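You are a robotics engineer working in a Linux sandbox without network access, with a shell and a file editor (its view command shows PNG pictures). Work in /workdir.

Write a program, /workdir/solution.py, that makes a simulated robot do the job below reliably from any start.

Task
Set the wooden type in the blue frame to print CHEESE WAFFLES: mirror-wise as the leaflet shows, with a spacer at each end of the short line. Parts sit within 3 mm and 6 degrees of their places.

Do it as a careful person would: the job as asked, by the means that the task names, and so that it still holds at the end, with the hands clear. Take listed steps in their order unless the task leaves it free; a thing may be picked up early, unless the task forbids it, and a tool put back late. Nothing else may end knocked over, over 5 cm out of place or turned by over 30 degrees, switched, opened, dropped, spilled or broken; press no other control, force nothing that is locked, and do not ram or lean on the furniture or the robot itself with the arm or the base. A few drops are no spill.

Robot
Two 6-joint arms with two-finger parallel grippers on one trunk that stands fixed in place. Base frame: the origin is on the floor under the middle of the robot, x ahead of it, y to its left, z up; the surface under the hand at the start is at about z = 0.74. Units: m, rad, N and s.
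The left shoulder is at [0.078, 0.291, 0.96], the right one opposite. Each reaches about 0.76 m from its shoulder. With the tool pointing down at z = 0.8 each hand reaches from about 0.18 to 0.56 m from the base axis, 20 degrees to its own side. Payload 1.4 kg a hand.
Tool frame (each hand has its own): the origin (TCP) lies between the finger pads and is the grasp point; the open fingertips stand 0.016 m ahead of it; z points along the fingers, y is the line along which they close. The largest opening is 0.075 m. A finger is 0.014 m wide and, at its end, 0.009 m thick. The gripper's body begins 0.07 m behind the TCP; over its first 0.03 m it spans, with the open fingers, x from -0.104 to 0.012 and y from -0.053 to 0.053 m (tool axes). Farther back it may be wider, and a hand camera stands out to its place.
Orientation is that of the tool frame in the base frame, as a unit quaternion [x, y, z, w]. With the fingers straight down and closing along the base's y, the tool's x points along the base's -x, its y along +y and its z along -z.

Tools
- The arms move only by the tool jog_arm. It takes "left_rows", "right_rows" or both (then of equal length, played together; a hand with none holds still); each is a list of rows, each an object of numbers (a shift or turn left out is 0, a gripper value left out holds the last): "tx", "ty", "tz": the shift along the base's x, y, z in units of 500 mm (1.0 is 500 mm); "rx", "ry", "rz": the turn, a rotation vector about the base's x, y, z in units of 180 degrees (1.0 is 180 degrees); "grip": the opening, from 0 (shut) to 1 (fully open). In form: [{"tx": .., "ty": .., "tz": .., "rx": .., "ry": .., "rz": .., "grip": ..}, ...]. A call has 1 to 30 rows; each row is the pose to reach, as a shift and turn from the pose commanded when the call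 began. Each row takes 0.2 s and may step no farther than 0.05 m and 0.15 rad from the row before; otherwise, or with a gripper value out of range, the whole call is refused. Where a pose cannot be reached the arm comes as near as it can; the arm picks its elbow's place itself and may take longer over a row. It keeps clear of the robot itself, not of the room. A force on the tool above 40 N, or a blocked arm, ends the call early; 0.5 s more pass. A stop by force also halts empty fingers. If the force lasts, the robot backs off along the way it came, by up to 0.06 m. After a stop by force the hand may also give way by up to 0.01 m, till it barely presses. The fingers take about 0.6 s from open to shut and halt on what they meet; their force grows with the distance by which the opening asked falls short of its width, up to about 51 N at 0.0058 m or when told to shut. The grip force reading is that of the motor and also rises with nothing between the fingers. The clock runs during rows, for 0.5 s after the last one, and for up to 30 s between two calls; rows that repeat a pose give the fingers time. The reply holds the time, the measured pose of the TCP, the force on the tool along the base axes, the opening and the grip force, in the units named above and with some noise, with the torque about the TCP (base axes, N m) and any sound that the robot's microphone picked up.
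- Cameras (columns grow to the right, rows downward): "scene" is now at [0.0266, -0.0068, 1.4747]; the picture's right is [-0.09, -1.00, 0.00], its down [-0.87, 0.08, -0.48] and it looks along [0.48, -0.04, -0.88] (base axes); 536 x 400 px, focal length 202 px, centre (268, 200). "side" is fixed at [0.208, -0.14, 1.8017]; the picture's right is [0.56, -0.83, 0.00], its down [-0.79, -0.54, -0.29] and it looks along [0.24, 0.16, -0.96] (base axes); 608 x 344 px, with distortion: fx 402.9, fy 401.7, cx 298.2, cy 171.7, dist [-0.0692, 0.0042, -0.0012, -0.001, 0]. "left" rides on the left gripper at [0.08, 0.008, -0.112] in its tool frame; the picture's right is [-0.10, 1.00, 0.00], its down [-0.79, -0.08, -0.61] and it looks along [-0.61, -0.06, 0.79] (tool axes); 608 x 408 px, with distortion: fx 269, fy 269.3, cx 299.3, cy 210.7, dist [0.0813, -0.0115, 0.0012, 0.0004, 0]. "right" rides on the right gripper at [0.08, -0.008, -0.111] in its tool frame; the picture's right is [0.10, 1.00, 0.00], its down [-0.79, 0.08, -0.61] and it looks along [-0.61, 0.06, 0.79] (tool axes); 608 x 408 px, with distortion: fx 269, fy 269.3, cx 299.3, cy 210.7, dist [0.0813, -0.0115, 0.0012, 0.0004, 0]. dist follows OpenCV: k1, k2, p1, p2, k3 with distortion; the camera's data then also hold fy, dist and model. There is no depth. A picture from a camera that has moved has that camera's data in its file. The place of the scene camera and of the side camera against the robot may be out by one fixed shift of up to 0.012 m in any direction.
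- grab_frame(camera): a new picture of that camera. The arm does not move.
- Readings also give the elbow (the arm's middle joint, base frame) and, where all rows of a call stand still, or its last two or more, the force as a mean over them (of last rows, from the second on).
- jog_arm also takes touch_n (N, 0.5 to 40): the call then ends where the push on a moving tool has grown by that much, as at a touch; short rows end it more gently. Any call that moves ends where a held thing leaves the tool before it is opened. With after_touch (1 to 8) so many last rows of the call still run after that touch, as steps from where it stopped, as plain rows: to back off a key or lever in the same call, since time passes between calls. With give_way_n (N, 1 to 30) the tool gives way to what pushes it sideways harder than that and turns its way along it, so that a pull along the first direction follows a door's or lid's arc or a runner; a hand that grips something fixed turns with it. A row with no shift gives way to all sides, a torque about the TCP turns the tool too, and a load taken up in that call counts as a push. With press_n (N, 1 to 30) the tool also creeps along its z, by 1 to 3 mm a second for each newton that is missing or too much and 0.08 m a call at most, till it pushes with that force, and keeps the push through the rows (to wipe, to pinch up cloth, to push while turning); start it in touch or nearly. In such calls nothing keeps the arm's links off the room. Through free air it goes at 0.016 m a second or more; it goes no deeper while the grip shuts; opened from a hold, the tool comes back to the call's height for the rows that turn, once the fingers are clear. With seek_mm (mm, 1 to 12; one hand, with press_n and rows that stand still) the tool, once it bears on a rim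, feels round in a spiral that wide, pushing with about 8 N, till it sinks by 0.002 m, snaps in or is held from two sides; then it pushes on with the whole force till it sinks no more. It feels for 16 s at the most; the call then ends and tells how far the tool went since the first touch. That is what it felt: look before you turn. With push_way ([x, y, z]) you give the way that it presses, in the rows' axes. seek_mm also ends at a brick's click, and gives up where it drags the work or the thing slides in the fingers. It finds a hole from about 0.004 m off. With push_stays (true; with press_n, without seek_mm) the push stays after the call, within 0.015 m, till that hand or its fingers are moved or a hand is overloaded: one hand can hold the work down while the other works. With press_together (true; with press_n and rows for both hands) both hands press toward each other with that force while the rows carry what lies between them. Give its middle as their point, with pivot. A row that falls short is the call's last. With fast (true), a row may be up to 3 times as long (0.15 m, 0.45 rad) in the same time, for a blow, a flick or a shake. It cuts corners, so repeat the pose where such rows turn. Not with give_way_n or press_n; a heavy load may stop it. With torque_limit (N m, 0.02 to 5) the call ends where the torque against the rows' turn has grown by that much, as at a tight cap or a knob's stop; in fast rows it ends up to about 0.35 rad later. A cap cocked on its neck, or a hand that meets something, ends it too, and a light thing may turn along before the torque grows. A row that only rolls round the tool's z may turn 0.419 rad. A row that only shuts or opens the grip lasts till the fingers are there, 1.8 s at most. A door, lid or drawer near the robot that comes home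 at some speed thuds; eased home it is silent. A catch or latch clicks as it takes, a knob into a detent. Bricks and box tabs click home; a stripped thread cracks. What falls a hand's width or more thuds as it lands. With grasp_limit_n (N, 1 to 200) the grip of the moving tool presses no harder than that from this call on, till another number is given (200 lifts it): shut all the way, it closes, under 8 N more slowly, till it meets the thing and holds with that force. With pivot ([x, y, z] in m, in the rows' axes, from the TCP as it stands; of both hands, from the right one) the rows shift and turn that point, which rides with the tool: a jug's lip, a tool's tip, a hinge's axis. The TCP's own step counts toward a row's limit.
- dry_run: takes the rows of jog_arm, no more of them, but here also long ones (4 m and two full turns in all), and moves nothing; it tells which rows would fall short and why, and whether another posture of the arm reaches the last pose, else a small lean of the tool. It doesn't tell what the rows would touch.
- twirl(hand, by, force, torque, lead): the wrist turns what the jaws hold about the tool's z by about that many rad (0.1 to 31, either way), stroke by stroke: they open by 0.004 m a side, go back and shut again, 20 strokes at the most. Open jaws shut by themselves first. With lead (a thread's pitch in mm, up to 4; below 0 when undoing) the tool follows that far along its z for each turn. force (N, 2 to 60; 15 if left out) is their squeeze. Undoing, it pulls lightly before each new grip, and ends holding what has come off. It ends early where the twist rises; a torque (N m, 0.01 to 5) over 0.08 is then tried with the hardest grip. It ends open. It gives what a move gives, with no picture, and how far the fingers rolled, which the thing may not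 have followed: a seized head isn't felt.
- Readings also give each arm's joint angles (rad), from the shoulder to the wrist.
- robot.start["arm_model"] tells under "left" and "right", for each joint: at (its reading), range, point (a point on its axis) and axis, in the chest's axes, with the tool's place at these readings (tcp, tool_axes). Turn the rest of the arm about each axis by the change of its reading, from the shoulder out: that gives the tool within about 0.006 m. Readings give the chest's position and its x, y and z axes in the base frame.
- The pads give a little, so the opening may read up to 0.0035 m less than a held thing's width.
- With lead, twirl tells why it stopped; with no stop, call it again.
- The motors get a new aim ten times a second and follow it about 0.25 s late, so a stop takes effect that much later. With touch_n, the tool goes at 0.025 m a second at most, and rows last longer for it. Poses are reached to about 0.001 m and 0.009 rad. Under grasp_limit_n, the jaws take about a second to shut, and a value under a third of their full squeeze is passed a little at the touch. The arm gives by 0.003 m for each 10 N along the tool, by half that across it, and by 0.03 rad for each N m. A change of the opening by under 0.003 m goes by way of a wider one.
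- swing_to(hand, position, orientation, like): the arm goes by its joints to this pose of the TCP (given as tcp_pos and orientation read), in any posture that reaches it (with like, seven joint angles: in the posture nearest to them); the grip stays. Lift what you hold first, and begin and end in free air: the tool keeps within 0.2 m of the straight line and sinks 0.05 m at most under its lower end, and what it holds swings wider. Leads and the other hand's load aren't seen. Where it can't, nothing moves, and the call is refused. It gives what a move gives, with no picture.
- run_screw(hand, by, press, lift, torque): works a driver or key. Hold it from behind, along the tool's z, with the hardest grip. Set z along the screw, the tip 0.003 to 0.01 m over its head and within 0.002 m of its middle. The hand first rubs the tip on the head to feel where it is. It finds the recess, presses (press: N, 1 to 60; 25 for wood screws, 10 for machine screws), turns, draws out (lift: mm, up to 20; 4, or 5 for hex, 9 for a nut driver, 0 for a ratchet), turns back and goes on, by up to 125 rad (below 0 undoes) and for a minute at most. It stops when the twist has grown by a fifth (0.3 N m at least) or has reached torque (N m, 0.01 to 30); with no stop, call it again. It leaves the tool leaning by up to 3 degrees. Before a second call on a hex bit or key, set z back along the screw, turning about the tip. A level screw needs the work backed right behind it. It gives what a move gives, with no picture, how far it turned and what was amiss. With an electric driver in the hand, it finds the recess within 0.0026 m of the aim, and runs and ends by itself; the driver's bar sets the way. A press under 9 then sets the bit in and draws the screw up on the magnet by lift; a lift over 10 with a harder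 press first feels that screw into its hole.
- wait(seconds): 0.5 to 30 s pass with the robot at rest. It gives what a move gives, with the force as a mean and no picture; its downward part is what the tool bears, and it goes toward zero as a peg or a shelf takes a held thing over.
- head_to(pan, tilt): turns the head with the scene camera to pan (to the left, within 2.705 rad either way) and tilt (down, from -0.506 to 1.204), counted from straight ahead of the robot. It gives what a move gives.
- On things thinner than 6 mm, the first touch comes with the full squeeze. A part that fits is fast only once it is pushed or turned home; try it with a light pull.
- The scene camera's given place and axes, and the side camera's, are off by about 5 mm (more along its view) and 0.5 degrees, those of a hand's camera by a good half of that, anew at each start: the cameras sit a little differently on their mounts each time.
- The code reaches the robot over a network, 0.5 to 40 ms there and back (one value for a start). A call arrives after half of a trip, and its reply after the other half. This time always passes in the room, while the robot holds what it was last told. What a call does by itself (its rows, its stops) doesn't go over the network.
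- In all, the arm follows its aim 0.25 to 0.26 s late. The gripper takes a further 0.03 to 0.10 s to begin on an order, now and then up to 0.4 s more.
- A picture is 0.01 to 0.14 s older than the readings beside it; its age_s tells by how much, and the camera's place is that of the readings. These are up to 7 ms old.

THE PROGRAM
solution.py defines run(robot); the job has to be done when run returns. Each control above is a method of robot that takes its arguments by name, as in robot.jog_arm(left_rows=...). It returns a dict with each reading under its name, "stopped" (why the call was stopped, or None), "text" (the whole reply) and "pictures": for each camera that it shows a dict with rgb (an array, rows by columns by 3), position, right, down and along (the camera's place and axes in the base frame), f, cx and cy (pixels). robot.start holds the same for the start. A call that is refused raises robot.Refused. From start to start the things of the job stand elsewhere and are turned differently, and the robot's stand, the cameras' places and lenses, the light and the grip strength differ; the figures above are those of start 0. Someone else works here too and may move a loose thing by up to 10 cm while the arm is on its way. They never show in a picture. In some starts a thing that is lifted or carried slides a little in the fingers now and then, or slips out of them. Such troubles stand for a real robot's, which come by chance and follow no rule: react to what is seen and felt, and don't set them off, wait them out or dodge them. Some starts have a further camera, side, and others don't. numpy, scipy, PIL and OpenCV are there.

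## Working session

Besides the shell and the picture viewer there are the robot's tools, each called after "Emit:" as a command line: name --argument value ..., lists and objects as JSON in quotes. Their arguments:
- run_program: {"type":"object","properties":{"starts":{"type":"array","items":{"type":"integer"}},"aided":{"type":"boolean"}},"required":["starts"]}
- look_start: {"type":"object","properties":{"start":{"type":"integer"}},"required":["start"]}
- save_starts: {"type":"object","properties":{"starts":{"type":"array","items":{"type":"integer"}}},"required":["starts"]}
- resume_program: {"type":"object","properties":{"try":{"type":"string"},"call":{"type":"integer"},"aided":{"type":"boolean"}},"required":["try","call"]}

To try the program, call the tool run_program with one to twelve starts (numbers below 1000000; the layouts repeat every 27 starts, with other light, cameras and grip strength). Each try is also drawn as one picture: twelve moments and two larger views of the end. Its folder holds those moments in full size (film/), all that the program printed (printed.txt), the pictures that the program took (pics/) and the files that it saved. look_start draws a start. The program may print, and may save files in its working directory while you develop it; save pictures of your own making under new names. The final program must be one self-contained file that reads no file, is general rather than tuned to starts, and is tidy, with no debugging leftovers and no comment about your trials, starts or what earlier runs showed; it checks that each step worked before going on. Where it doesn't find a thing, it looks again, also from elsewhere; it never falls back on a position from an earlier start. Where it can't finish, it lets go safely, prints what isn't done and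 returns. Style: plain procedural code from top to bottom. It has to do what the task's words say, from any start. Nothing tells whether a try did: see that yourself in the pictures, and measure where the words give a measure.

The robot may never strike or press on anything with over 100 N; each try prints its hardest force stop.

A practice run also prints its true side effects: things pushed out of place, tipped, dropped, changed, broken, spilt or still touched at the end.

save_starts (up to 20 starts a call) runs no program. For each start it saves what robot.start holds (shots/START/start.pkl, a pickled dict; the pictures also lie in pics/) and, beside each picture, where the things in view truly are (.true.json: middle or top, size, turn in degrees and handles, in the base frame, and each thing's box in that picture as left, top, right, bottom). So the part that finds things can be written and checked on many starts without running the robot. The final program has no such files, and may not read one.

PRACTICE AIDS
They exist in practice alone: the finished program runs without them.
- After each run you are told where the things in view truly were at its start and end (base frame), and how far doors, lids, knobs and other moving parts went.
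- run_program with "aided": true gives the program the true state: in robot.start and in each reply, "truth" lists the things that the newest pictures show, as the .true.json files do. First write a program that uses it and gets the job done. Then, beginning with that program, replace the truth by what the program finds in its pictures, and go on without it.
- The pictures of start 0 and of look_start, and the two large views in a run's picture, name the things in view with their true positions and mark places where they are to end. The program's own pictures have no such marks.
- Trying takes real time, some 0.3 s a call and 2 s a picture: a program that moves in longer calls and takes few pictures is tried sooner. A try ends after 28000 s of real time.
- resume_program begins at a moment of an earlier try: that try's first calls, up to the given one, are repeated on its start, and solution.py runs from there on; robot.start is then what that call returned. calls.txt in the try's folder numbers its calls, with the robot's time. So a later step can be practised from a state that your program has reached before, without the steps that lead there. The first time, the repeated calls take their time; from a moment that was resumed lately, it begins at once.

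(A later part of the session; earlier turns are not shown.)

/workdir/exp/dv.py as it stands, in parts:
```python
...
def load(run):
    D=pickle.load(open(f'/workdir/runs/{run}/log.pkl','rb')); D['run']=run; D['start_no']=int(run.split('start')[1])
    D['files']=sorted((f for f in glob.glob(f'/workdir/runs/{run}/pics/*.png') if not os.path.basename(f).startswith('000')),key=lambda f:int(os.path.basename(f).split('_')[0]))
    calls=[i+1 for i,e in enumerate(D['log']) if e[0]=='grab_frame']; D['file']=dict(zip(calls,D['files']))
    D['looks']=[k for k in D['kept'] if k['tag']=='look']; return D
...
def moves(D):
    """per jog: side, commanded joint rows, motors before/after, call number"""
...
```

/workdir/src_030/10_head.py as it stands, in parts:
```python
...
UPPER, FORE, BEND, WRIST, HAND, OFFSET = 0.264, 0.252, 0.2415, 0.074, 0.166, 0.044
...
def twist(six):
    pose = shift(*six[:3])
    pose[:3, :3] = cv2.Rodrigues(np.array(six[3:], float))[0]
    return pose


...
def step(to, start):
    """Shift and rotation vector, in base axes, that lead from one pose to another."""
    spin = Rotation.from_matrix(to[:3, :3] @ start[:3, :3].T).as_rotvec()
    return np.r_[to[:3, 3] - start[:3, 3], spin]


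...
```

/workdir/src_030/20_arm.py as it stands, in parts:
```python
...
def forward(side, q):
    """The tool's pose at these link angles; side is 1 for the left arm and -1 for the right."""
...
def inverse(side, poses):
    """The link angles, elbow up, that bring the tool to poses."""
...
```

```bash
cd /workdir/exp; cat > z43.py <<'EOF'
from dv import *
np.set_printoptions(precision=0,suppress=True,linewidth=220,legacy='1.25')
D=load(sys.argv[1]); M={m['call']:m for m in moves(D)}
for a in sys.argv[2:]:
    c0,c1=map(int,a.split(':'))
    for c in range(c0,c1+1):
        m=M.get(c)
        if m is None: print(c,D['log'][c-1][0]); continue
        s=m['side']; r=D['log'][c-1][2]; n='left' if s>0 else 'right'
        print(c,len(m['cmd'])-1,'q',np.degrees(m['q1'][1:4]),'daim',(m['cmd'][-1]-m['cmd'][0])*1e3,'dq',(m['q1']-m['q0'])*1e3,'aim-q',(m['cmd'][-1]-m['q1'])*1e3,'z %.0f aimz %.0f'%(forward(s,m['q1'])[2,3]*1e3,forward(s,m['cmd'][-1])[2,3]*1e3),'F',m['force'],'gap',round(m['gap']*1e3))
L=[k for k in D['looks'] if c0-3<=k['call']<=c1]
for k in L: print(k['call'],k['arm']['lead']*1e3)
EOF
python3 z43.py 030_start552 319:341;  python3 z43.py 030_start577 326:352
```

```text
319 6 q [43. 81. 32.] daim [   0. -131.  -86.  179.    1.    0.] dq [  0. -95. -80. 175.   0.   0.] aim-q [  0. -34.  -8.  -1.  -1.  -1.] z 834 aimz 853 F [-1.  1. -5.] gap 27
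320 15 q [43. 82. 33.] daim [-148.   72.   46.    6.  585. 1887.] dq [-143.   11.   16.   29.  571. 1869.] aim-q [ -5.  27.  21. -24.  13.  17.] z 831 aimz 813 F [2. 0. 3.] gap 27
321 3 q [45. 83. 31.] daim [  6.  23.  24. -46.   1.   2.] dq [  0.  31.  17. -40.   0.   5.] aim-q [  0.  19.  28. -30.  13.  14.] z 814 aimz 798 F [1. 0. 3.] gap 27
322 grab_frame
323 15 q [47. 83. 28.] daim [-46.  28. -26. -64.  12. -61.] dq [-31.  26.   2. -57. -14. -40.] aim-q [-15.  22.   1. -37.  39.  -6.] z 804 aimz 797 F [-6.  4.  2.] gap 27
324 10 q [48. 84. 26.] daim [ 23.  33.  59.   8. -46.  -2.] dq [  5.  18.  26. -33.   0.   7.] aim-q [  3.  37.  33.   4.  -7. -15.] z 790 aimz 761 F [-4.  1.  6.] gap 27
325 7 q [47. 86. 25.] daim [-22. -74.  34.  30.  37.  -9.] dq [ -7. -18.  23. -18.   2.  -3.] aim-q [-12. -19.  44.  52.  28. -21.] z 793 aimz 786 F [12. -2. -2.] gap 27
326 17 q [65. 49. 59.] daim [  35.  382. -686.  600.   41.   39.] dq [  21.  321. -636.  607.   42.   14.] aim-q [ 2. 42. -6. 45. 27.  4.] z 783 aimz 763 F [-12.   4.   2.] gap 27
327 5 q [67. 46. 61.] daim [  2.  13. -11. -61. -38.   6.] dq [  2.  27. -50.  30.  -2.   1.] aim-q [  2.  28.  33. -46.  -9.  10.] z 782 aimz 759 F [-1.  1.  5.] gap 27
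328 10 q [66. 45. 63.] daim [-26. -69. -29.   1.  59.   2.] dq [ -7. -13. -33.  23.   5.   4.] aim-q [-16. -27.  36. -68.  45.   7.] z 797 aimz 805 F [-7.  5. -0.] gap 27
329 5 q [66. 47. 61.] daim [ 24.  73.  42.  36. -62. -34.] dq [  8.  -1.  36. -32.   4.  -5.] aim-q [ -0.  47.  42.   0. -21. -22.] z 789 aimz 754 F [0. 1. 8.] gap 27
330 11 q [67. 39. 68.] daim [   9.  -77. -163.  120.   -2.    6.] dq [   6.   21. -139.  131.  -11.   -7.] aim-q [  2. -51.  18. -11. -12.  -9.] z 813 aimz 834 F [ 2. -0. -5.] gap 27
331 8 q [44. 81. 34.] daim [  12. -400.  757. -628.  -31.   50.] dq [   7. -407.  736. -602.  -33.   29.] aim-q [  7. -44.  39. -36. -10.  12.] z 834 aimz 847 F [11. -3. -2.] gap 27
332 3 q [45. 83. 30.] daim [ -7.  87.  29. -51.  30. -30.] dq [ -2.  17.  47. -59.   4.  -7.] aim-q [  2.  26.  21. -28.  16. -10.] z 815 aimz 798 F [1. 0. 2.] gap 27
333 grab_frame
334 15 q [47. 82. 27.] daim [-49.  37. -43. -54.  14. -29.] dq [-35.  42. -21. -54. -11. -36.] aim-q [-11.  21.  -1. -29.  41.  -4.] z 805 aimz 798 F [-6.  4.  1.] gap 27
335 10 q [48. 84. 26.] daim [ 23.  33.  62.  13. -45.  -2.] dq [  7.  16.  23. -26.   2.  10.] aim-q [  4.  38.  39.  11.  -7. -15.] z 792 aimz 760 F [ 0. -0.  6.] gap 27
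336 7 q [47. 86. 25.] daim [-22. -87.  43.  29.  36.  -9.] dq [ -7. -23.  40. -21.   5.  -3.] aim-q [-11. -26.  41.  61.  24. -22.] z 793 aimz 788 F [12. -3. -2.] gap 27
337 17 q [66. 47. 61.] daim [  35.  389. -693.  602.   41.   39.] dq [  21.  337. -672.  635.   38.   12.] aim-q [ 3. 26. 21. 27. 27.  5.] z 783 aimz 765 F [-13.   4.   0.] gap 27
338 5 q [66. 47. 61.] daim [  2.  15.  -9. -70. -36.   6.] dq [ 2.  2. -1. -7. -1.  0.] aim-q [  3.  39.  13. -36.  -8.  11.] z 782 aimz 760 F [-13.   3.   4.] gap 27
339 9 q [66. 44. 62.] daim [-26. -80. -18.  -5.  57.   1.] dq [ -7.  -5. -55.  24.   3.   5.] aim-q [-16. -36.  50. -65.  46.   8.] z 800 aimz 808 F [ 7. -0. -1.] gap 27
340 5 q [66. 45. 61.] daim [ 22.  78.  45.  41. -61. -35.] dq [  7.   7.  21. -15.   4. -10.] aim-q [ -0.  35.  73.  -8. -18. -17.] z 791 aimz 753 F [ 4. -1.  9.] gap 27
341 10 q [68. 34. 71.] daim [   9.  -43. -242.  157.   -2.   36.] dq [   5.   31. -197.  167.   -7.   12.] aim-q [  4. -38.  28. -18. -14.   7.] z 825 aimz 837 F [-5.  2. -3.] gap 27
322 [[ -6. -33. -16. -23. -14. -13.]
 [  6.  28.  23.   4.  12.  14.]]
333 [[ -6. -37. -16. -28. -12. -13.]
 [  6.  28.  26.   4.  12.  13.]]
326 grab_frame
327 21 q [70. 45. 12.] daim [    5.   -58.    46.   -12.    45. -1274.] dq [    2.    14.    14.   -19.    16. -1244.] aim-q [ 10. -40.  15. -21.  13. -17.] z 820 aimz 844 F [16. -8. -2.] gap 59
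328 6 q [79. 35. 12.] daim [  -9.  236. -219.   39.  -35.   -1.] dq [  -2.  159. -175.    3.   -9.   -4.] aim-q [  2.  37. -29.  16. -12. -14.] z 786 aimz 770 F [-14.   7.   2.] gap 59
329 5 q [82. 33. 10.] daim [ -2.  40. -14. -58.  34.  33.] dq [ -1.  42. -37. -36.   7.   5.] aim-q [ 1. 35. -6. -6. 15. 14.] z 779 aimz 759 F [-15.   7.   6.] gap 59
330 3 q [81. 34. 10.] daim [ -1. -94.  31.  34. -15. -14.] dq [  0. -16.   6.  14.  -2.  -1.] aim-q [  0. -43.  19.  13.   1.   1.] z 785 aimz 804 F [14. -6. -5.] gap 59
331 3 q [81. 34. 14.] daim [ -0. -15.  16.  33.  -2.  -1.] dq [ 0. -5.  8. 55.  0.  0.] aim-q [  0. -53.  27.  -8.  -1.  -0.] z 776 aimz 802 F [ 7. -4. -4.] gap 43
332 3 q [79. 35. 12.] daim [  0.  -6.  -0. -37.   0.   0.] dq [  0. -23.  13. -26.   0.   0.] aim-q [  0. -36.  14. -19.  -1.  -0.] z 790 aimz 812 F [16. -8. -4.] gap 43
333 3 q [79. 35. 12.] daim [  0.  79. -41.  30.   0.  -0.] dq [ 0.  2.  8. -2.  0.  0.] aim-q [  0.  41. -34.  12.  -1.  -0.] z 786 aimz 771 F [-8.  4.  3.] gap 43
334 5 q [82. 34. 11.] daim [  0.  37.  -7. -57.   0.   0.] dq [  0.  42. -26. -17.   0.   0.] aim-q [  0.  35. -15. -28.  -1.  -0.] z 771 aimz 758 F [-16.   6.   4.] gap 43
335 3 q [82. 34.  9.] daim [-0.  1. 41. -2. -0. -0.] dq [ -2.   3.   9. -28.   0.   0.] aim-q [ 2. 34. 17. -2. -1. -0.] z 770 aimz 741 F [ 2. -1.  3.] gap 43
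336 3 q [82. 34.  9.] daim [ -2. -39. -39.  29.   0.   0.] dq [ 0. -3.  0.  0.  0.  0.] aim-q [  0.  -2. -23.  27.  -1.  -0.] z 772 aimz 779 F [-2.  0. -0.] gap 43
337 3 q [82. 34. 10.] daim [-0. -3.  0.  8. -0. -0.] dq [ 0. -2. -4. 19.  2.  0.] aim-q [  0.  -3. -19.  16.  -3.  -0.] z 772 aimz 779 F [-9.  4.  1.] gap 43
338 3 q [83. 32. 12.] daim [ 0. 42. -0.  3.  2.  0.] dq [  0.  16. -34.  26.  -2.   0.] aim-q [ 0. 23. 15. -7.  1. -0.] z 771 aimz 751 F [-15.   7.   4.] gap 43
339 3 q [82. 33. 11.] daim [ -0. -80.  39. -40.  -2.  -0.] dq [  2. -11.  22. -15.   2.   0.] aim-q [ -2. -46.  33. -32.  -3.  -0.] z 772 aimz 795 F [15. -7. -4.] gap 43
340 1 q [80. 35.  9.] daim [0. 0. 0. 0. 0. 0.] dq [  0. -28.  28. -32.  -2.   1.] aim-q [ -2. -18.   5.  -0.  -1.  -1.] z 785 aimz 795 F [11. -5. -3.] gap 0
341 2 q [80. 35.  9.] daim [0. 0. 0. 0. 0. 0.] dq [0. 0. 0. 0. 0. 0.] aim-q [ -2. -18.   5.  -0.  -1.  -1.] z 785 aimz 795 F [10. -4. -3.] gap 0
342 1 q [80. 35.  9.] daim [0. 0. 0. 0. 0. 0.] dq [ 0.  0.  2. -1.  2. -1.] aim-q [ -2. -18.   3.   1.  -3.  -0.] z 784 aimz 795 F [-1. -0.  1.] gap 49
343 3 q [79. 35. 11.] daim [  2. -46.  25.  33.   2.   0.] dq [  0. -26.   2.  31.   0.   1.] aim-q [  0. -38.  25.   3.  -1.  -1.] z 795 aimz 810 F [14. -6. -4.] gap 49
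344 3 q [80. 34. 13.] daim [ 15.  95. -70.  41.  18.  18.] dq [  7.  23. -25.  30.   2.   2.] aim-q [  8.  33. -20.  14.  16.  15.] z 785 aimz 769 F [-15.   5.   2.] gap 43
345 5 q [83. 32. 11.] daim [ -8.  37.  -8. -69.  -0. -15.] dq [ -2.  42. -28. -23.   0.  -2.] aim-q [  2.  28.   1. -32.  16.   2.] z 772 aimz 759 F [-8.  4.  3.] gap 43
346 3 q [82. 33. 11.] daim [ -2. -78.  45.  -2.   0.  -2.] dq [ -2. -11.  18. -14.   0.   0.] aim-q [  2. -39.  27. -20.  16.  -0.] z 775 aimz 793 F [ 7. -3. -3.] gap 43
347 3 q [83. 32. 11.] daim [-2. 76.  1. 43. -0. -0.] dq [ -2.  14. -19.  12.   2.   0.] aim-q [ 2. 23. 47. 11. 14. -0.] z 771 aimz 735 F [-2.  1.  4.] gap 43
348 3 q [82. 32. 11.] daim [ -2. -76.  -0. -20. -14.   0.] dq [ 2. -5.  0.  0. -2.  0.] aim-q [ -2. -48.  47.  -9.   1.  -0.] z 774 aimz 789 F [10. -4. -4.] gap 43
349 3 q [82. 33. 11.] daim [ 2. -0.  8. -0. -2. -0.] dq [ 0. -9. 15. -2.  0.  0.] aim-q [  0. -39.  40.  -7.  -1.  -0.] z 775 aimz 786 F [14. -6. -4.] gap 43
350 3 q [82. 35.  7.] daim [ 0. 76.  2. -2.  0.  0.] dq [ -2.   0.  44. -80.  -4.   0.] aim-q [ 2. 37. -2. 71.  3. -0.] z 770 aimz 734 F [ 9. -4.  2.] gap 43
351 1 q [82. 36.  7.] daim [0. 0. 0. 0. 0. 0.] dq [ 2. -1.  2.  5. -6.  9.] aim-q [ 0. 38. -4. 66.  9. -9.] z 769 aimz 734 F [-7.  4.  4.] gap 0
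352 2 q [82. 35.  7.] daim [0. 0. 0. 0. 0. 0.] dq [ 0.  0. -2.  2. -2.  0.] aim-q [ 0. 38. -2. 64. 11. -9.] z 770 aimz 734 F [ 3. -0.  3.] gap 0
324 [[ -7. -31.  -8. -29. -15. -15.]
 [  8.  26.  25.   0.  14.  16.]]
326 [[ -7. -31. -12. -28. -15. -15.]
 [  8.  28.  25.   0.  14.  15.]]
```

```bash
cd /workdir/exp; cat > z44.py <<'EOF'
from dv import *
np.set_printoptions(precision=0,suppress=True,linewidth=220,legacy='1.25')
R=[]
for d in sorted(sum([glob.glob(f'../runs/{r}_*') for r in sys.argv[1:]],[])):
    D=load(os.path.basename(d)); M={m['call']:m for m in moves(D)}; gripped={1:False,-1:False}; since={1:0,-1:0}
    for c,(n,k,r) in enumerate(D['log'],1):
        m=M.get(c)
        if m is None: continue
        s=m['side']
        if 'grasp_limit_n' in k and c+1 in M and M[c+1]['gap']>.006: gripped[s]=True
        z=forward(s,m['q1'])[2,3]
        if z>0.80 and len(m['cmd'])>4 and m['q1'][1]>-0.6:
            way=np.sign(m['cmd'][-1]-m['cmd'][max(0,len(m['cmd'])-5)]); big=(np.abs(m['q1']-m['q0'])>.03)&(way==np.sign(m['q1']-m['q0']))
            held=r[('left' if s>0 else 'right')+'_grasp_force']>12
            R.append((gripped[s],held,s,*m['q1'],*(m['cmd'][-1]-m['q1']),*(way*big),len(m['cmd']),D['start_no']))
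R=np.array(R,float); np.save('z44.npy',R)
for g,h in ((0,0),(1,0),(1,1)):
  print('gripped',g,'holding',h)
  for lo,hi in ((25,40),(40,47),(47,55),(55,65),(65,80),(80,100),(100,125),(125,180)):
    S=(R[:,0]==g)&(R[:,1]==h)&(np.degrees(R[:,5])>=lo)&(np.degrees(R[:,5])<hi); t=''
    for j in (1,2,3):
        for w in (-1,1):
            v=R[S&(R[:,15+j]==w),9+j]*1e3
            t+=' | %4d %4.0f %3.0f'%(len(v),np.median(v),np.std(v)) if len(v) else ' |              '
    print('%3d %3d'%(lo,hi),t)
EOF
python3 z44.py 026 027 029 030
```

```text
gripped 0 holding 0
 25  40  |    1  -34   0 |   40   26  10 |   41  -13  24 |               |   19   -7  14 |   21   13  12
 40  47  |    4  -26  16 |   36   30   8 |   39  -23  16 |    2    1  12 |   14   -9  10 |   24   15   7
 47  55  |    6  -30   6 |   79   27   6 |   82  -20  12 |    7   15  11 |   25  -14   9 |   59   13   6
 55  65  |   37  -31   8 |  146   26   5 |  161  -20  11 |   37   12   9 |   62  -12   8 |  126   13  10
 65  80  |   94  -31   4 |  227   25   5 |  226  -19   8 |   91   15   7 |  153  -16   5 |  153   13   5
 80 100  |  227  -26   5 |  264   21   4 |  280  -19   5 |  235   15   6 |  272  -16   6 |  234   12   5
100 125  |  239  -21   5 |  127   19   4 |   99  -19   7 |  261   16   6 |  287  -18   5 |   59    9   5
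125 180  |  101  -14   5 |   17   16   4 |    9  -23   4 |  109   17   4 |  104  -20   4 |   10   11   5
gripped 1 holding 0
 25  40  |               |               |               |               |               |              
 40  47  |    3  -36   3 |   14   19  18 |   14   11  40 |    5   20   7 |   13  -24  17 |    9    6  13
 47  55  |    7  -38   6 |   57   25  11 |   63   -4  21 |    8   28   8 |   44  -28  16 |   21    1  15
 55  65  |   49  -40   7 |  254   24   9 |  282   -6  18 |   28   32  14 |  162  -23  12 |  144    3  11
 65  80  |  145  -36   6 |  224   23   8 |  271  -11  14 |  102   25  15 |  184  -25  11 |  190    7  11
 80 100  |  385  -33   6 |  150   23   8 |  289   -9  11 |  274   24  11 |  326  -24   9 |  242    6   9
100 125  |  438  -26   6 |  141   18  10 |  215  -10   9 |  367   22   9 |  353  -23   9 |  222    4   8
125 180  |  207  -19   8 |  112   16  24 |  112   -8  13 |  209   22   8 |  169  -25  11 |  145    5  33
gripped 1 holding 1
 25  40  |    2  -46   3 |               |    8   29  13 |               |               |    8  -16   9
 40  47  |   10  -41  14 |    1   14   0 |   11   -6  31 |    3   32  12 |    1  -32   0 |   15    8  20
 47  55  |   86  -43   8 |   10   21  11 |  100    4  21 |    5   33  11 |    4  -23   8 |  112   -3  13
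 55  65  |  235  -39   7 |   34   20   5 |  256   -3  17 |   18   30  14 |   12  -26   7 |  263    2  11
 65  80  |  245  -36   6 |  112   23   7 |  275  -10  14 |  105   23  11 |  144  -25   9 |  277    5  10
 80 100  |  384  -33   6 |  276   23   5 |  338   -7  11 |  377   24  10 |  578  -27   9 |  270    5   9
100 125  |  476  -27   5 |  259   21   6 |  290   -9   9 |  361   21   9 |  586  -24   9 |  260    4   7
125 180  |  259  -19   6 |   84   18  15 |  203   -9  12 |  118   22  10 |  160  -27  10 |  182    6   7
```

```bash
cd /workdir/exp; cat > z45.py <<'EOF'
from dv import *
np.set_printoptions(precision=1,suppress=True,linewidth=220,legacy='1.25')
R=np.load('z44.npy'); q=R[:,3:9]; res=R[:,9:15]*1e3; way=R[:,15:21]; side=R[:,2]
def Jinv(s,q,tool):
    T=forward(s,q); out=[]
    for k in range(6):
        e=np.zeros(6); e[k]=1e-5
        if tool: P=T@twist(e)
        else:
            P=twist(np.r_[0,0,0,e[3:]])@T; P[:,:3,3]=T[:,:3,3]+e[:3]
        out.append((inverse(s,P)-inverse(s,T))/1e-5)
    return np.stack(out,-1)
JT=np.zeros((len(R),6,6)); JB=JT.copy()
for s in (1,-1):
    S=side==s; JT[S]=Jinv(s,q[S],1); JB[S]=Jinv(s,q[S],0)
up=q[:,1]; fore=up+q[:,2]-BEND; dip=up+q[:,2]+q[:,3]
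def design(S,extra):
    A=[];b=[];ids=[]
    for j in range(6):
        U=S&(way[:,j]!=0); n=U.sum(); X=np.zeros((n,6*5)); w=way[U,j]
        X[:,5*j]=1; X[:,5*j+1]=w; X[:,5*j+2]=w*np.abs(np.sin([0*up,up,fore,dip,0*up,0*up][j][U])); X[:,5*j+3]=np.sin([0*up,up,fore,dip,0*up,0*up][j][U])
        X[:,5*j+4]=w*np.sin(fore[U])*(j==1)
        A.append(np.hstack([X]+[E[U,j] for E in extra])); b.append(res[U,j]); ids.append(np.c_[np.full(n,j),np.flatnonzero(U)])
    return np.vstack(A),np.concatenate(b),np.vstack(ids)
for nm,S in (('before',R[:,0]==0),('after',(R[:,0]==1))):
    S=S&(q[:,2]<2.2)
    for en,ex in (('none',[]),('tool',[JT]),('base',[JB]),('both',[JT,JB])):
        A,b,ids=design(S,ex); w=np.ones(len(b))
        for it in range(4):
            x=np.linalg.solve((A.T*w)@A+1e-2*np.eye(A.shape[1]),(A.T*w)@b); e=b-A@x; w=1/(1+(e/15)**2)
        st=q[ids[:,1],2]<1.1
        print(nm,en,'std',np.array([e[ids[:,0]==j].std() for j in range(6)]),'stretched',np.array([e[(ids[:,0]==j)&st].std() for j in (1,2,3)]),x[30:])
    if nm=='after':
        A,b,ids=design(S,[]); x=np.linalg.solve(A.T@A+1e-2*np.eye(30),A.T@b); e=b-A@x
        for run in np.unique(R[:,-1])[-14:]:
            for s in (1,-1):
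                U=(R[ids[:,1],-1]==run)&(side[ids[:,1]]==s)
                if U.sum()<60: continue
                B=JB[ids[U,1],ids[U,0]][:,:3]; y=np.linalg.lstsq(B,e[U],rcond=None)[0]
                print(int(run),s,U.sum(),y,'%.1f -> %.1f'%(e[U].std(),(e[U]-B@y).std()))
EOF
python3 z45.py
```

```text
before none std [3.  4.8 8.8 6.5 4.2 3.4] stretched [ 7.2 14.7 10.1] []
before tool std [3.  4.8 8.7 6.5 3.9 3.4] stretched [ 7.2 14.7 10. ] [ 0.4  0.   0.1 -0.6  1.5 -0.6]
before base std [3.  4.8 8.7 6.5 4.2 3.4] stretched [ 7.2 14.7 10.1] [ 0.3  0.  -0.2  0.3 -0.8 -1.1]
before both std [3.  4.8 8.7 6.5 3.9 3.4] stretched [ 7.2 14.7 10.1] [ 0.4  0.1  0.1 -0.5  1.4 -1.3  0.2  0.  -0.1  0.2 -0.7 -0.9]
after none std [ 4.5  6.9 13.2  9.8  4.8  5.8] stretched [ 9.1 20.2 13.1] []
after tool std [ 4.5  6.9 13.1  9.8  4.7  5.8] stretched [ 9.1 20.1 13. ] [ 0.1  0.   0.1 -0.3  1.  -1.8]
after base std [ 4.5  6.9 13.   9.7  4.7  5.8] stretched [ 9.1 20.  13. ] [-0.5 -0.1 -1.7 -1.1 -0.8  0.9]
after both std [ 4.5  6.9 13.   9.7  4.7  5.8] stretched [ 9.1 19.9 12.9] [ 0.2 -0.   0.1 -0.1  0.9 -1.3 -0.5 -0.1 -1.6 -1.1 -0.4  0.9]
550 1 126 [ 0.3 -0.8 -0.8] 8.3 -> 7.9
550 -1 371 [-0.4 -0.2 -0.3] 9.2 -> 9.0
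551 -1 253 [-0.2 -0.4  1.2] 8.0 -> 7.6
552 1 372 [-0.8  1.3 -1.7] 13.6 -> 10.5
552 -1 177 [-0.   0.5  0.5] 8.9 -> 8.8
555 1 79 [ 1.2  3.3 -0.2] 10.2 -> 9.0
555 -1 439 [ 0.3 -1.1  0.4] 6.4 -> 6.0
556 1 67 [1.1 0.1 0.8] 10.9 -> 9.7
556 -1 274 [-0.5  0.7  0.5] 7.9 -> 7.7
558 1 251 [0.2 0.3 0. ] 6.3 -> 6.2
558 -1 151 [1.1 0.3 0.1] 8.6 -> 7.6
561 1 83 [-0.5  1.6  0.1] 8.3 -> 6.2
561 -1 322 [-0.9 -0.7 -0.6] 11.4 -> 10.4
565 1 91 [ 0.1  0.3 -0.8] 5.8 -> 5.6
565 -1 244 [ 0.7 -0.1  1. ] 7.3 -> 6.6
577 1 118 [ 0.2 -0.3 -1.5] 7.9 -> 7.5
577 -1 369 [-0.1 -0.2 -0.2] 7.9 -> 7.8
582 1 63 [-0.9 -2.3 -0.1] 9.0 -> 8.2
582 -1 450 [-0.   0.6 -0.7] 8.2 -> 8.1
583 1 77 [ 0.2  1.3 -0.5] 7.3 -> 6.4
583 -1 290 [-0.6  0.9  0.1] 6.4 -> 6.1
585 1 221 [ 0.8 -2.4 -0.3] 13.7 -> 11.7
585 -1 141 [-1.  -0.  -0.5] 9.6 -> 8.8
604 1 106 [-0.6  0.2 -1.1] 8.6 -> 7.6
604 -1 378 [ 0.5 -0.4  0.4] 7.3 -> 7.0
609 1 76 [-1.1 -1.4 -0.9] 8.7 -> 7.1
609 -1 419 [ 0.1 -0.6  0.1] 6.2 -> 6.2
```

```bash
cd /workdir/exp; cat >> z45.py <<'EOF'
S=(R[:,0]==0)&(q[:,2]<2.2); A,b,ids=design(S,[]); x=np.linalg.solve(A.T@A+1e-2*np.eye(30),A.T@b); print(x.reshape(6,5))
for run,s in ((552,1),(585,1),(561,-1)):
    S=(R[:,-1]==run)&(side==s)&(q[:,2]<2.2); A,b,ids=design(S,[]); e=b-A@x; print(run)
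    for i in np.flatnonzero(S):
        U=(ids[:,1]==i); v=np.full(6,np.nan); v[ids[U,0]]=e[U]
        if np.isfinite(v[1:4]).all():
            T=forward(s,q[i]); d=step(forward(s,q[i]-np.nan_to_num(v)/1e3),T)*1e3
            print('  ',int(R[i,0]),int(R[i,1]),'el %3.0f roll %4.0f'%(np.degrees(q[i,2]),np.degrees(q[i,5])),v,'true aim off',d[:3])
EOF
python3 z45.py | sed -n '/^\[\[/,$p' | awk 'NR<8 || NR%2==0' | head -90
```

```text
[[ 0.   6.5  0.   0.   0. ]
 [-1.2 11.8 17.7 -2.8  4.8]
 [-0.6 -2.4 19.8 -1.4  0. ]
 [-1.5 12.6  6.9 -3.2  0. ]
 [ 0.5 16.5  0.   0.   0. ]
 [-0.3 14.7  0.   0.   0. ]]
552
   0 0 el  88 roll -104 [  8.4   8.4 -12.7   5.5   6.2  10.8] true aim off [-2.8 -1.2  0.2]
   0 0 el  56 roll  -83 [ nan  3.7 -2.   0.9  nan -2.9] true aim off [-0.2  0.1  1.1]
   0 0 el  35 roll   14 [ -0.9  -2.4 -17.5  10.4  -0.8  -1.4] true aim off [-0.8  0.6 -5.3]
   0 0 el 116 roll   87 [-1.7 -6.   9.2 -5.9  nan -0.8] true aim off [ 1.2 -0.4  0.4]
   0 0 el  36 roll  -94 [ 2.6 -1.7 -3.9  9.2  2.2  1.6] true aim off [ 0.9 -1.4 -1.6]
   0 0 el  35 roll  -84 [ -2.3 -13.8  20.  -15.9   nan  -4. ] true aim off [-0.8  1.1 -1.7]
   0 0 el  36 roll   63 [ 1.  -6.2 16.3 10.8  0.9 -4.8] true aim off [ 4.7 -1.4  1.9]
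   0 0 el  83 roll   82 [  1.  -11.   13.3  -9.7  -3.7  -0.1] true aim off [ 1.1 -1.  -1.1]
   0 0 el 120 roll -109 [ -9.5  -5.1 -11.   -4.5  -3.8 -12.2] true aim off [-5.8  2.3 -4.1]
   1 0 el  78 roll  -99 [  nan -11.2  34.8 -31.    4.3   nan] true aim off [ 2.7 -0.4  2.4]
   1 1 el 111 roll   12 [  nan -10.    9.1  -4.    nan   nan] true aim off [ 1.  -0.3 -1.2]
   1 0 el  93 roll  -62 [ nan -9.1 13.5 -9.4  nan  nan] true aim off [ 1.2 -0.1 -0.4]
   1 1 el 109 roll   99 [ nan  5.7  0.6 -4.7  nan  nan] true aim off [-0.1  0.   2.1]
   1 0 el  80 roll  -97 [  nan  -6.9  15.4 -13.6   2.2   nan] true aim off [ 1.1 -0.1  0. ]
   1 1 el  50 roll  113 [  nan  -7.9  21.7 -19.3   nan   nan] true aim off [ 0.1 -0.1  1.4]
   1 0 el  80 roll  -97 [  nan  -7.8  16.5 -15.8  10.5   nan] true aim off [ 1.4  1.3 -0.6]
   1 0 el  54 roll  -11 [  nan -11.3  16.9  -8.5 -11.4  -2.9] true aim off [ 0.1 -2.1 -1.8]
   1 0 el  71 roll   54 [ 0.9  4.7  1.9 -4.6  0.2  2. ] true aim off [-0.1 -0.4  2.5]
   1 1 el  81 roll  -94 [ 0.9 -2.   2.8 -5.3 -3.7 -0.1] true aim off [-1.  -0.8 -0.3]
   1 0 el  84 roll  -28 [-0.9 -1.9  8.1 -3.9 -8.3 -4.4] true aim off [ 1.3 -1.   1.2]
   1 1 el  81 roll   83 [  nan -12.5  24.9 -18.4   5.7   nan] true aim off [2.3 0.2 0. ]
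   1 1 el  59 roll  -83 [  4.  -13.9  26.  -18.5   0.5   9.8] true aim off [ 1.2 -2.2 -0.1]
   1 0 el  53 roll  -35 [ -0.9  -5.2  28.5 -20.3  -2.7  -4. ] true aim off [ 0.9 -0.4  4.9]
   1 0 el  77 roll   93 [  nan  -6.4  16.6 -13.1   nan   nan] true aim off [ 1.3 -0.3  1.2]
   1 1 el  82 roll  -92 [ nan -7.  11.7 -7.1 -0.   2. ] true aim off [ 1.3 -0.3 -0.4]
   1 0 el  81 roll  -92 [  nan -10.2  23.2 -16.4   nan   nan] true aim off [ 2.3 -0.6  0.9]
   1 1 el  67 roll   34 [  nan -10.7  25.8 -21.3   nan   nan] true aim off [ 0.8 -0.8  1.6]
   1 0 el  84 roll -113 [  nan -11.1  35.5 -28.5   3.8   nan] true aim off [ 3.1 -1.6  3.4]
   1 1 el 120 roll    3 [ -1.7  -6.3  23.8 -21.    3.7   3.6] true aim off [3.7 0.4 2.3]
   1 1 el  80 roll   97 [  nan   5.6 -22.7  17.1   nan   nan] true aim off [-2.5  0.5 -3. ]
   1 0 el  93 roll   67 [  nan  -1.3 -15.4  17.4   3.    nan] true aim off [-0.9  1.3 -3.9]
   1 1 el 107 roll  -37 [  nan  -9.9  31.3 -23.7   nan   nan] true aim off [ 3.6 -2.4  3.6]
   1 0 el  87 roll   67 [  nan  -9.   34.7 -26.3   2.9   nan] true aim off [ 3.5 -2.1  4.6]
   1 0 el  67 roll   -1 [  nan  -9.2  41.4 -31.    nan   nan] true aim off [ 2.7 -3.   5.8]
   1 1 el  98 roll   75 [  3.3  -9.9  33.6 -24.8  -2.9  -0.7] true aim off [ 3.  -4.   3.9]
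   1 0 el  83 roll   28 [  8.   -7.   33.6 -23.9  -8.    7.4] true aim off [ 2.4 -6.1  4.8]
   1 1 el  98 roll -100 [  1.7  -5.   36.7 -34.4   8.5   3.8] true aim off [ 4.1 -1.1  6.1]
   1 1 el  97 roll -101 [  nan  -2.4  30.5 -29.6   nan   nan] true aim off [ 2.8 -1.3  6. ]
   1 1 el  98 roll -101 [  8.5  -9.6  39.1 -32.9   0.6   9.2] true aim off [ 2.7 -5.5  5.1]
   1 0 el  68 roll   -1 [ -0.2  -8.8  40.7 -27.6   nan  -6. ] true aim off [ 3.1 -3.   6.3]
   1 1 el 102 roll   80 [  3.5  -0.4  25.2 -22.1   0.6   5.8] true aim off [ 2.5 -2.7  5.6]
   1 0 el  54 roll  -35 [  2.5 -18.9  58.2 -37.3   6.4   6.8] true aim off [ 2.7 -2.1  6.2]
   0 0 el 125 roll -107 [-1.   1.3 -0.7 -0.7  1.   0.9] true aim off [0.2 0.5 0.1]
   0 0 el  71 roll  -53 [ 3.9 -4.6  7.3 -8.  -3.3  4.1] true aim off [-1.8 -1.   0.1]
   0 0 el  70 roll  -14 [-1.2  3.3 -1.9  1.2  0.5  1. ] true aim off [0.3 0.4 0.7]
   0 0 el  70 roll   56 [-0.2  0.1  1.4 -1.   nan  1.1] true aim off [ 0.1 -0.   0.4]
   0 0 el  81 roll  -83 [-0.  -0.8 -2.1  5.1  4.2  1.2] true aim off [ 0.7  0.4 -1.3]
   0 0 el 110 roll  -49 [ 0.   8.1 -2.2 -2.   nan  1.2] true aim off [-0.8  0.2  1.5]
   0 0 el  42 roll   -1 [ 1.2 -0.5 -1.5  0.6  nan  nan] true aim off [-0.1 -0.5 -0.6]
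   0 0 el 120 roll   68 [-2.4  6.3  5.4 -5.  -5.4 -4.3] true aim off [ 0.5 -0.1  2. ]
   0 0 el 100 roll   14 [  nan  -6.4  11.8 -10.6   nan   nan] true aim off [0.8 0.3 0.6]
   0 0 el 103 roll  -93 [  1.1  -6.4  13.7 -11.2   5.4   4.8] true aim off [0.8 1.  1.3]
   0 0 el 122 roll   59 [-2.8 -1.6 12.7 -3.1 -2.6  0. ] true aim off [2.5 0.7 2.9]
   0 0 el  64 roll   12 [  1.8 -11.8  27.6 -22.8   nan   2.9] true aim off [ 1.3 -0.5  1.8]
   1 1 el  87 roll   37 [-7.7  2.8 -0.2 -4.3 -4.7 -5.7] true aim off [1.5 2.4 0.8]
   1 0 el  57 roll  -78 [-0.5 -0.8  6.4 -4.2  4.6 -0.2] true aim off [0.9 0.8 1. ]
   1 1 el 102 roll   42 [ -1.6  -4.6  14.9 -10.6  -1.8   0. ] true aim off [ 1.7 -1.4  1.5]
   1 0 el 107 roll   45 [-9.9  2.7  0.9  0.  -5.7 -6.4] true aim off [2.3 1.8 0.9]
   1 1 el 113 roll    7 [ nan  4.6 -7.6  3.3  nan  nan] true aim off [-1.4  0.4 -0.2]
   1 0 el  62 roll  -17 [ 10.5  31.5 -58.1  26.6   2.7  10.2] true aim off [-7.5  3.1 -0. ]
   1 1 el  59 roll  -18 [  nan  18.3 -45.1  21.8   nan   nan] true aim off [-2.7  4.6 -2.8]
   1 1 el  59 roll   65 [ nan  2.5 -0.7 -5.4  nan  nan] true aim off [-1.2  0.2  1. ]
   1 1 el 115 roll   36 [ nan  4.6 -1.8 -1.6  nan  nan] true aim off [-0.2  0.3  1.2]
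   1 1 el 123 roll   41 [ -2.8   0.7  16.4 -26.9  -5.1  -1.2] true aim off [0.3 0.1 2.7]
   1 0 el 103 roll   32 [  5.9  -6.   17.3 -13.9   3.2   7.3] true aim off [ 1.8 -1.9  2. ]
   1 1 el 116 roll   94 [  nan  -2.1  22.7 -17.    nan   6. ] true aim off [ 3.8 -0.6  4.2]
   1 0 el 111 roll  -72 [  3.8 -11.7  19.6 -14.9   nan   2.9] true aim off [ 2.3 -1.1  0.6]
   1 0 el 111 roll   34 [11.   5.6 -9.9  2.2  2.9 18.3] true aim off [-4.5 -0.4 -0.3]
   1 1 el  92 roll   34 [  nan  12.8 -21.3   9.3   nan   nan] true aim off [-1.8  2.9  0. ]
   1 0 el 113 roll   37 [ 3.4  2.8  0.3 -4.9 -2.6  4.7] true aim off [-1.7 -0.6  0.7]
   1 1 el  65 roll   -7 [  nan   9.5 -13.8   6.8   nan   nan] true aim off [-1.1  0.5  0.8]
   1 0 el  82 roll   89 [  nan  -2.3  14.3 -18.5   nan   nan] true aim off [-0.   0.   2.5]
   1 1 el 123 roll   42 [ -0.9   4.6  14.3 -18.7  -2.8  -0.7] true aim off [ 1.  -1.3  4.1]
   1 0 el 123 roll   42 [ -2.3  -0.5  21.4 -22.5  -2.6  -0.3] true aim off [ 2.  -1.8  4.1]
   0 0 el 124 roll  -85 [  2.6   0.6   5.1 -11.    1.8  -1.1] true aim off [-0.2 -1.1  0.9]
   0 0 el  90 roll  -19 [-2.4 -5.9  5.4 -1.9 -3.3  0.8] true aim off [ 0.6  0.4 -0.9]
   0 0 el  83 roll  110 [-2.7  6.  -8.6 10.9  4.1 -9.3] true aim off [-0.4  1.7 -0.1]
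   0 0 el  89 roll  -76 [ 2.9 -1.1  4.1 -8.   nan -1.5] true aim off [-1.1 -1.   0.6]
   0 0 el  64 roll  -27 [-0.6  1.1  1.   3.1  nan  1.3] true aim off [0.9 0.6 0.6]
   0 0 el  74 roll   34 [-1.5  4.1  5.5  1.4 -7.1  0.3] true aim off [ 1.6 -0.8  2.5]
   0 0 el  59 roll   60 [ 3.6 -9.5 18.4 -5.7  1.4  2.3] true aim off [ 2.8 -1.1  0.5]
   1 0 el 117 roll  -56 [  5.   -3.9  12.2 -10.4  -2.7   0.7] true aim off [ 2.3 -1.3  1.4]
   1 0 el  64 roll  -51 [ nan  4.3  3.2 -6.3  nan  nan] true aim off [0.1 0.1 2.8]
```

```bash
cd /workdir && ls && ls runs | tail -5 && wc -l src/*.py && cat build.py
```

```text
build.py
bx.sh
exp
pics
runs
shots
solution.py
src
src_016
src_017
src_018
src_019
src_020
src_023
src_026
src_027
src_029
src_030
start0
view
030_start552
030_start577
030_start582
030_start604
030_start609
  107 src/10_head.py
  172 src/20_arm.py
   99 src/30_room.py
  125 src/40_pic.py
  196 src/50_frame.py
  293 src/60_parts.py
   67 src/70_survey.py
  211 src/75_plan.py
  446 src/80_handle.py
   24 src/90_run.py
 1740 total
import glob,sys,re
src=''.join(open(f).read() for f in sorted(glob.glob('/workdir/src/[0-9]*.py')))
if sys.argv[1]=='dev': src+=open('/workdir/exp/devtail.py').read()
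else: src=''.join(l for l in src.splitlines(True) if not re.match(r'\s*(note|keep)\(',l) and not l.rstrip().endswith('# dev'))
src=re.sub(r'\n{4,}','\n\n\n',src); src=re.sub(r'\n+(# -{10})',r'\n\n\n\1',src)
open(sys.argv[2] if len(sys.argv)>2 else '/workdir/solution.py','w').write(src); compile(src,'s','exec'); print(src.count('\n'),'lines')
```

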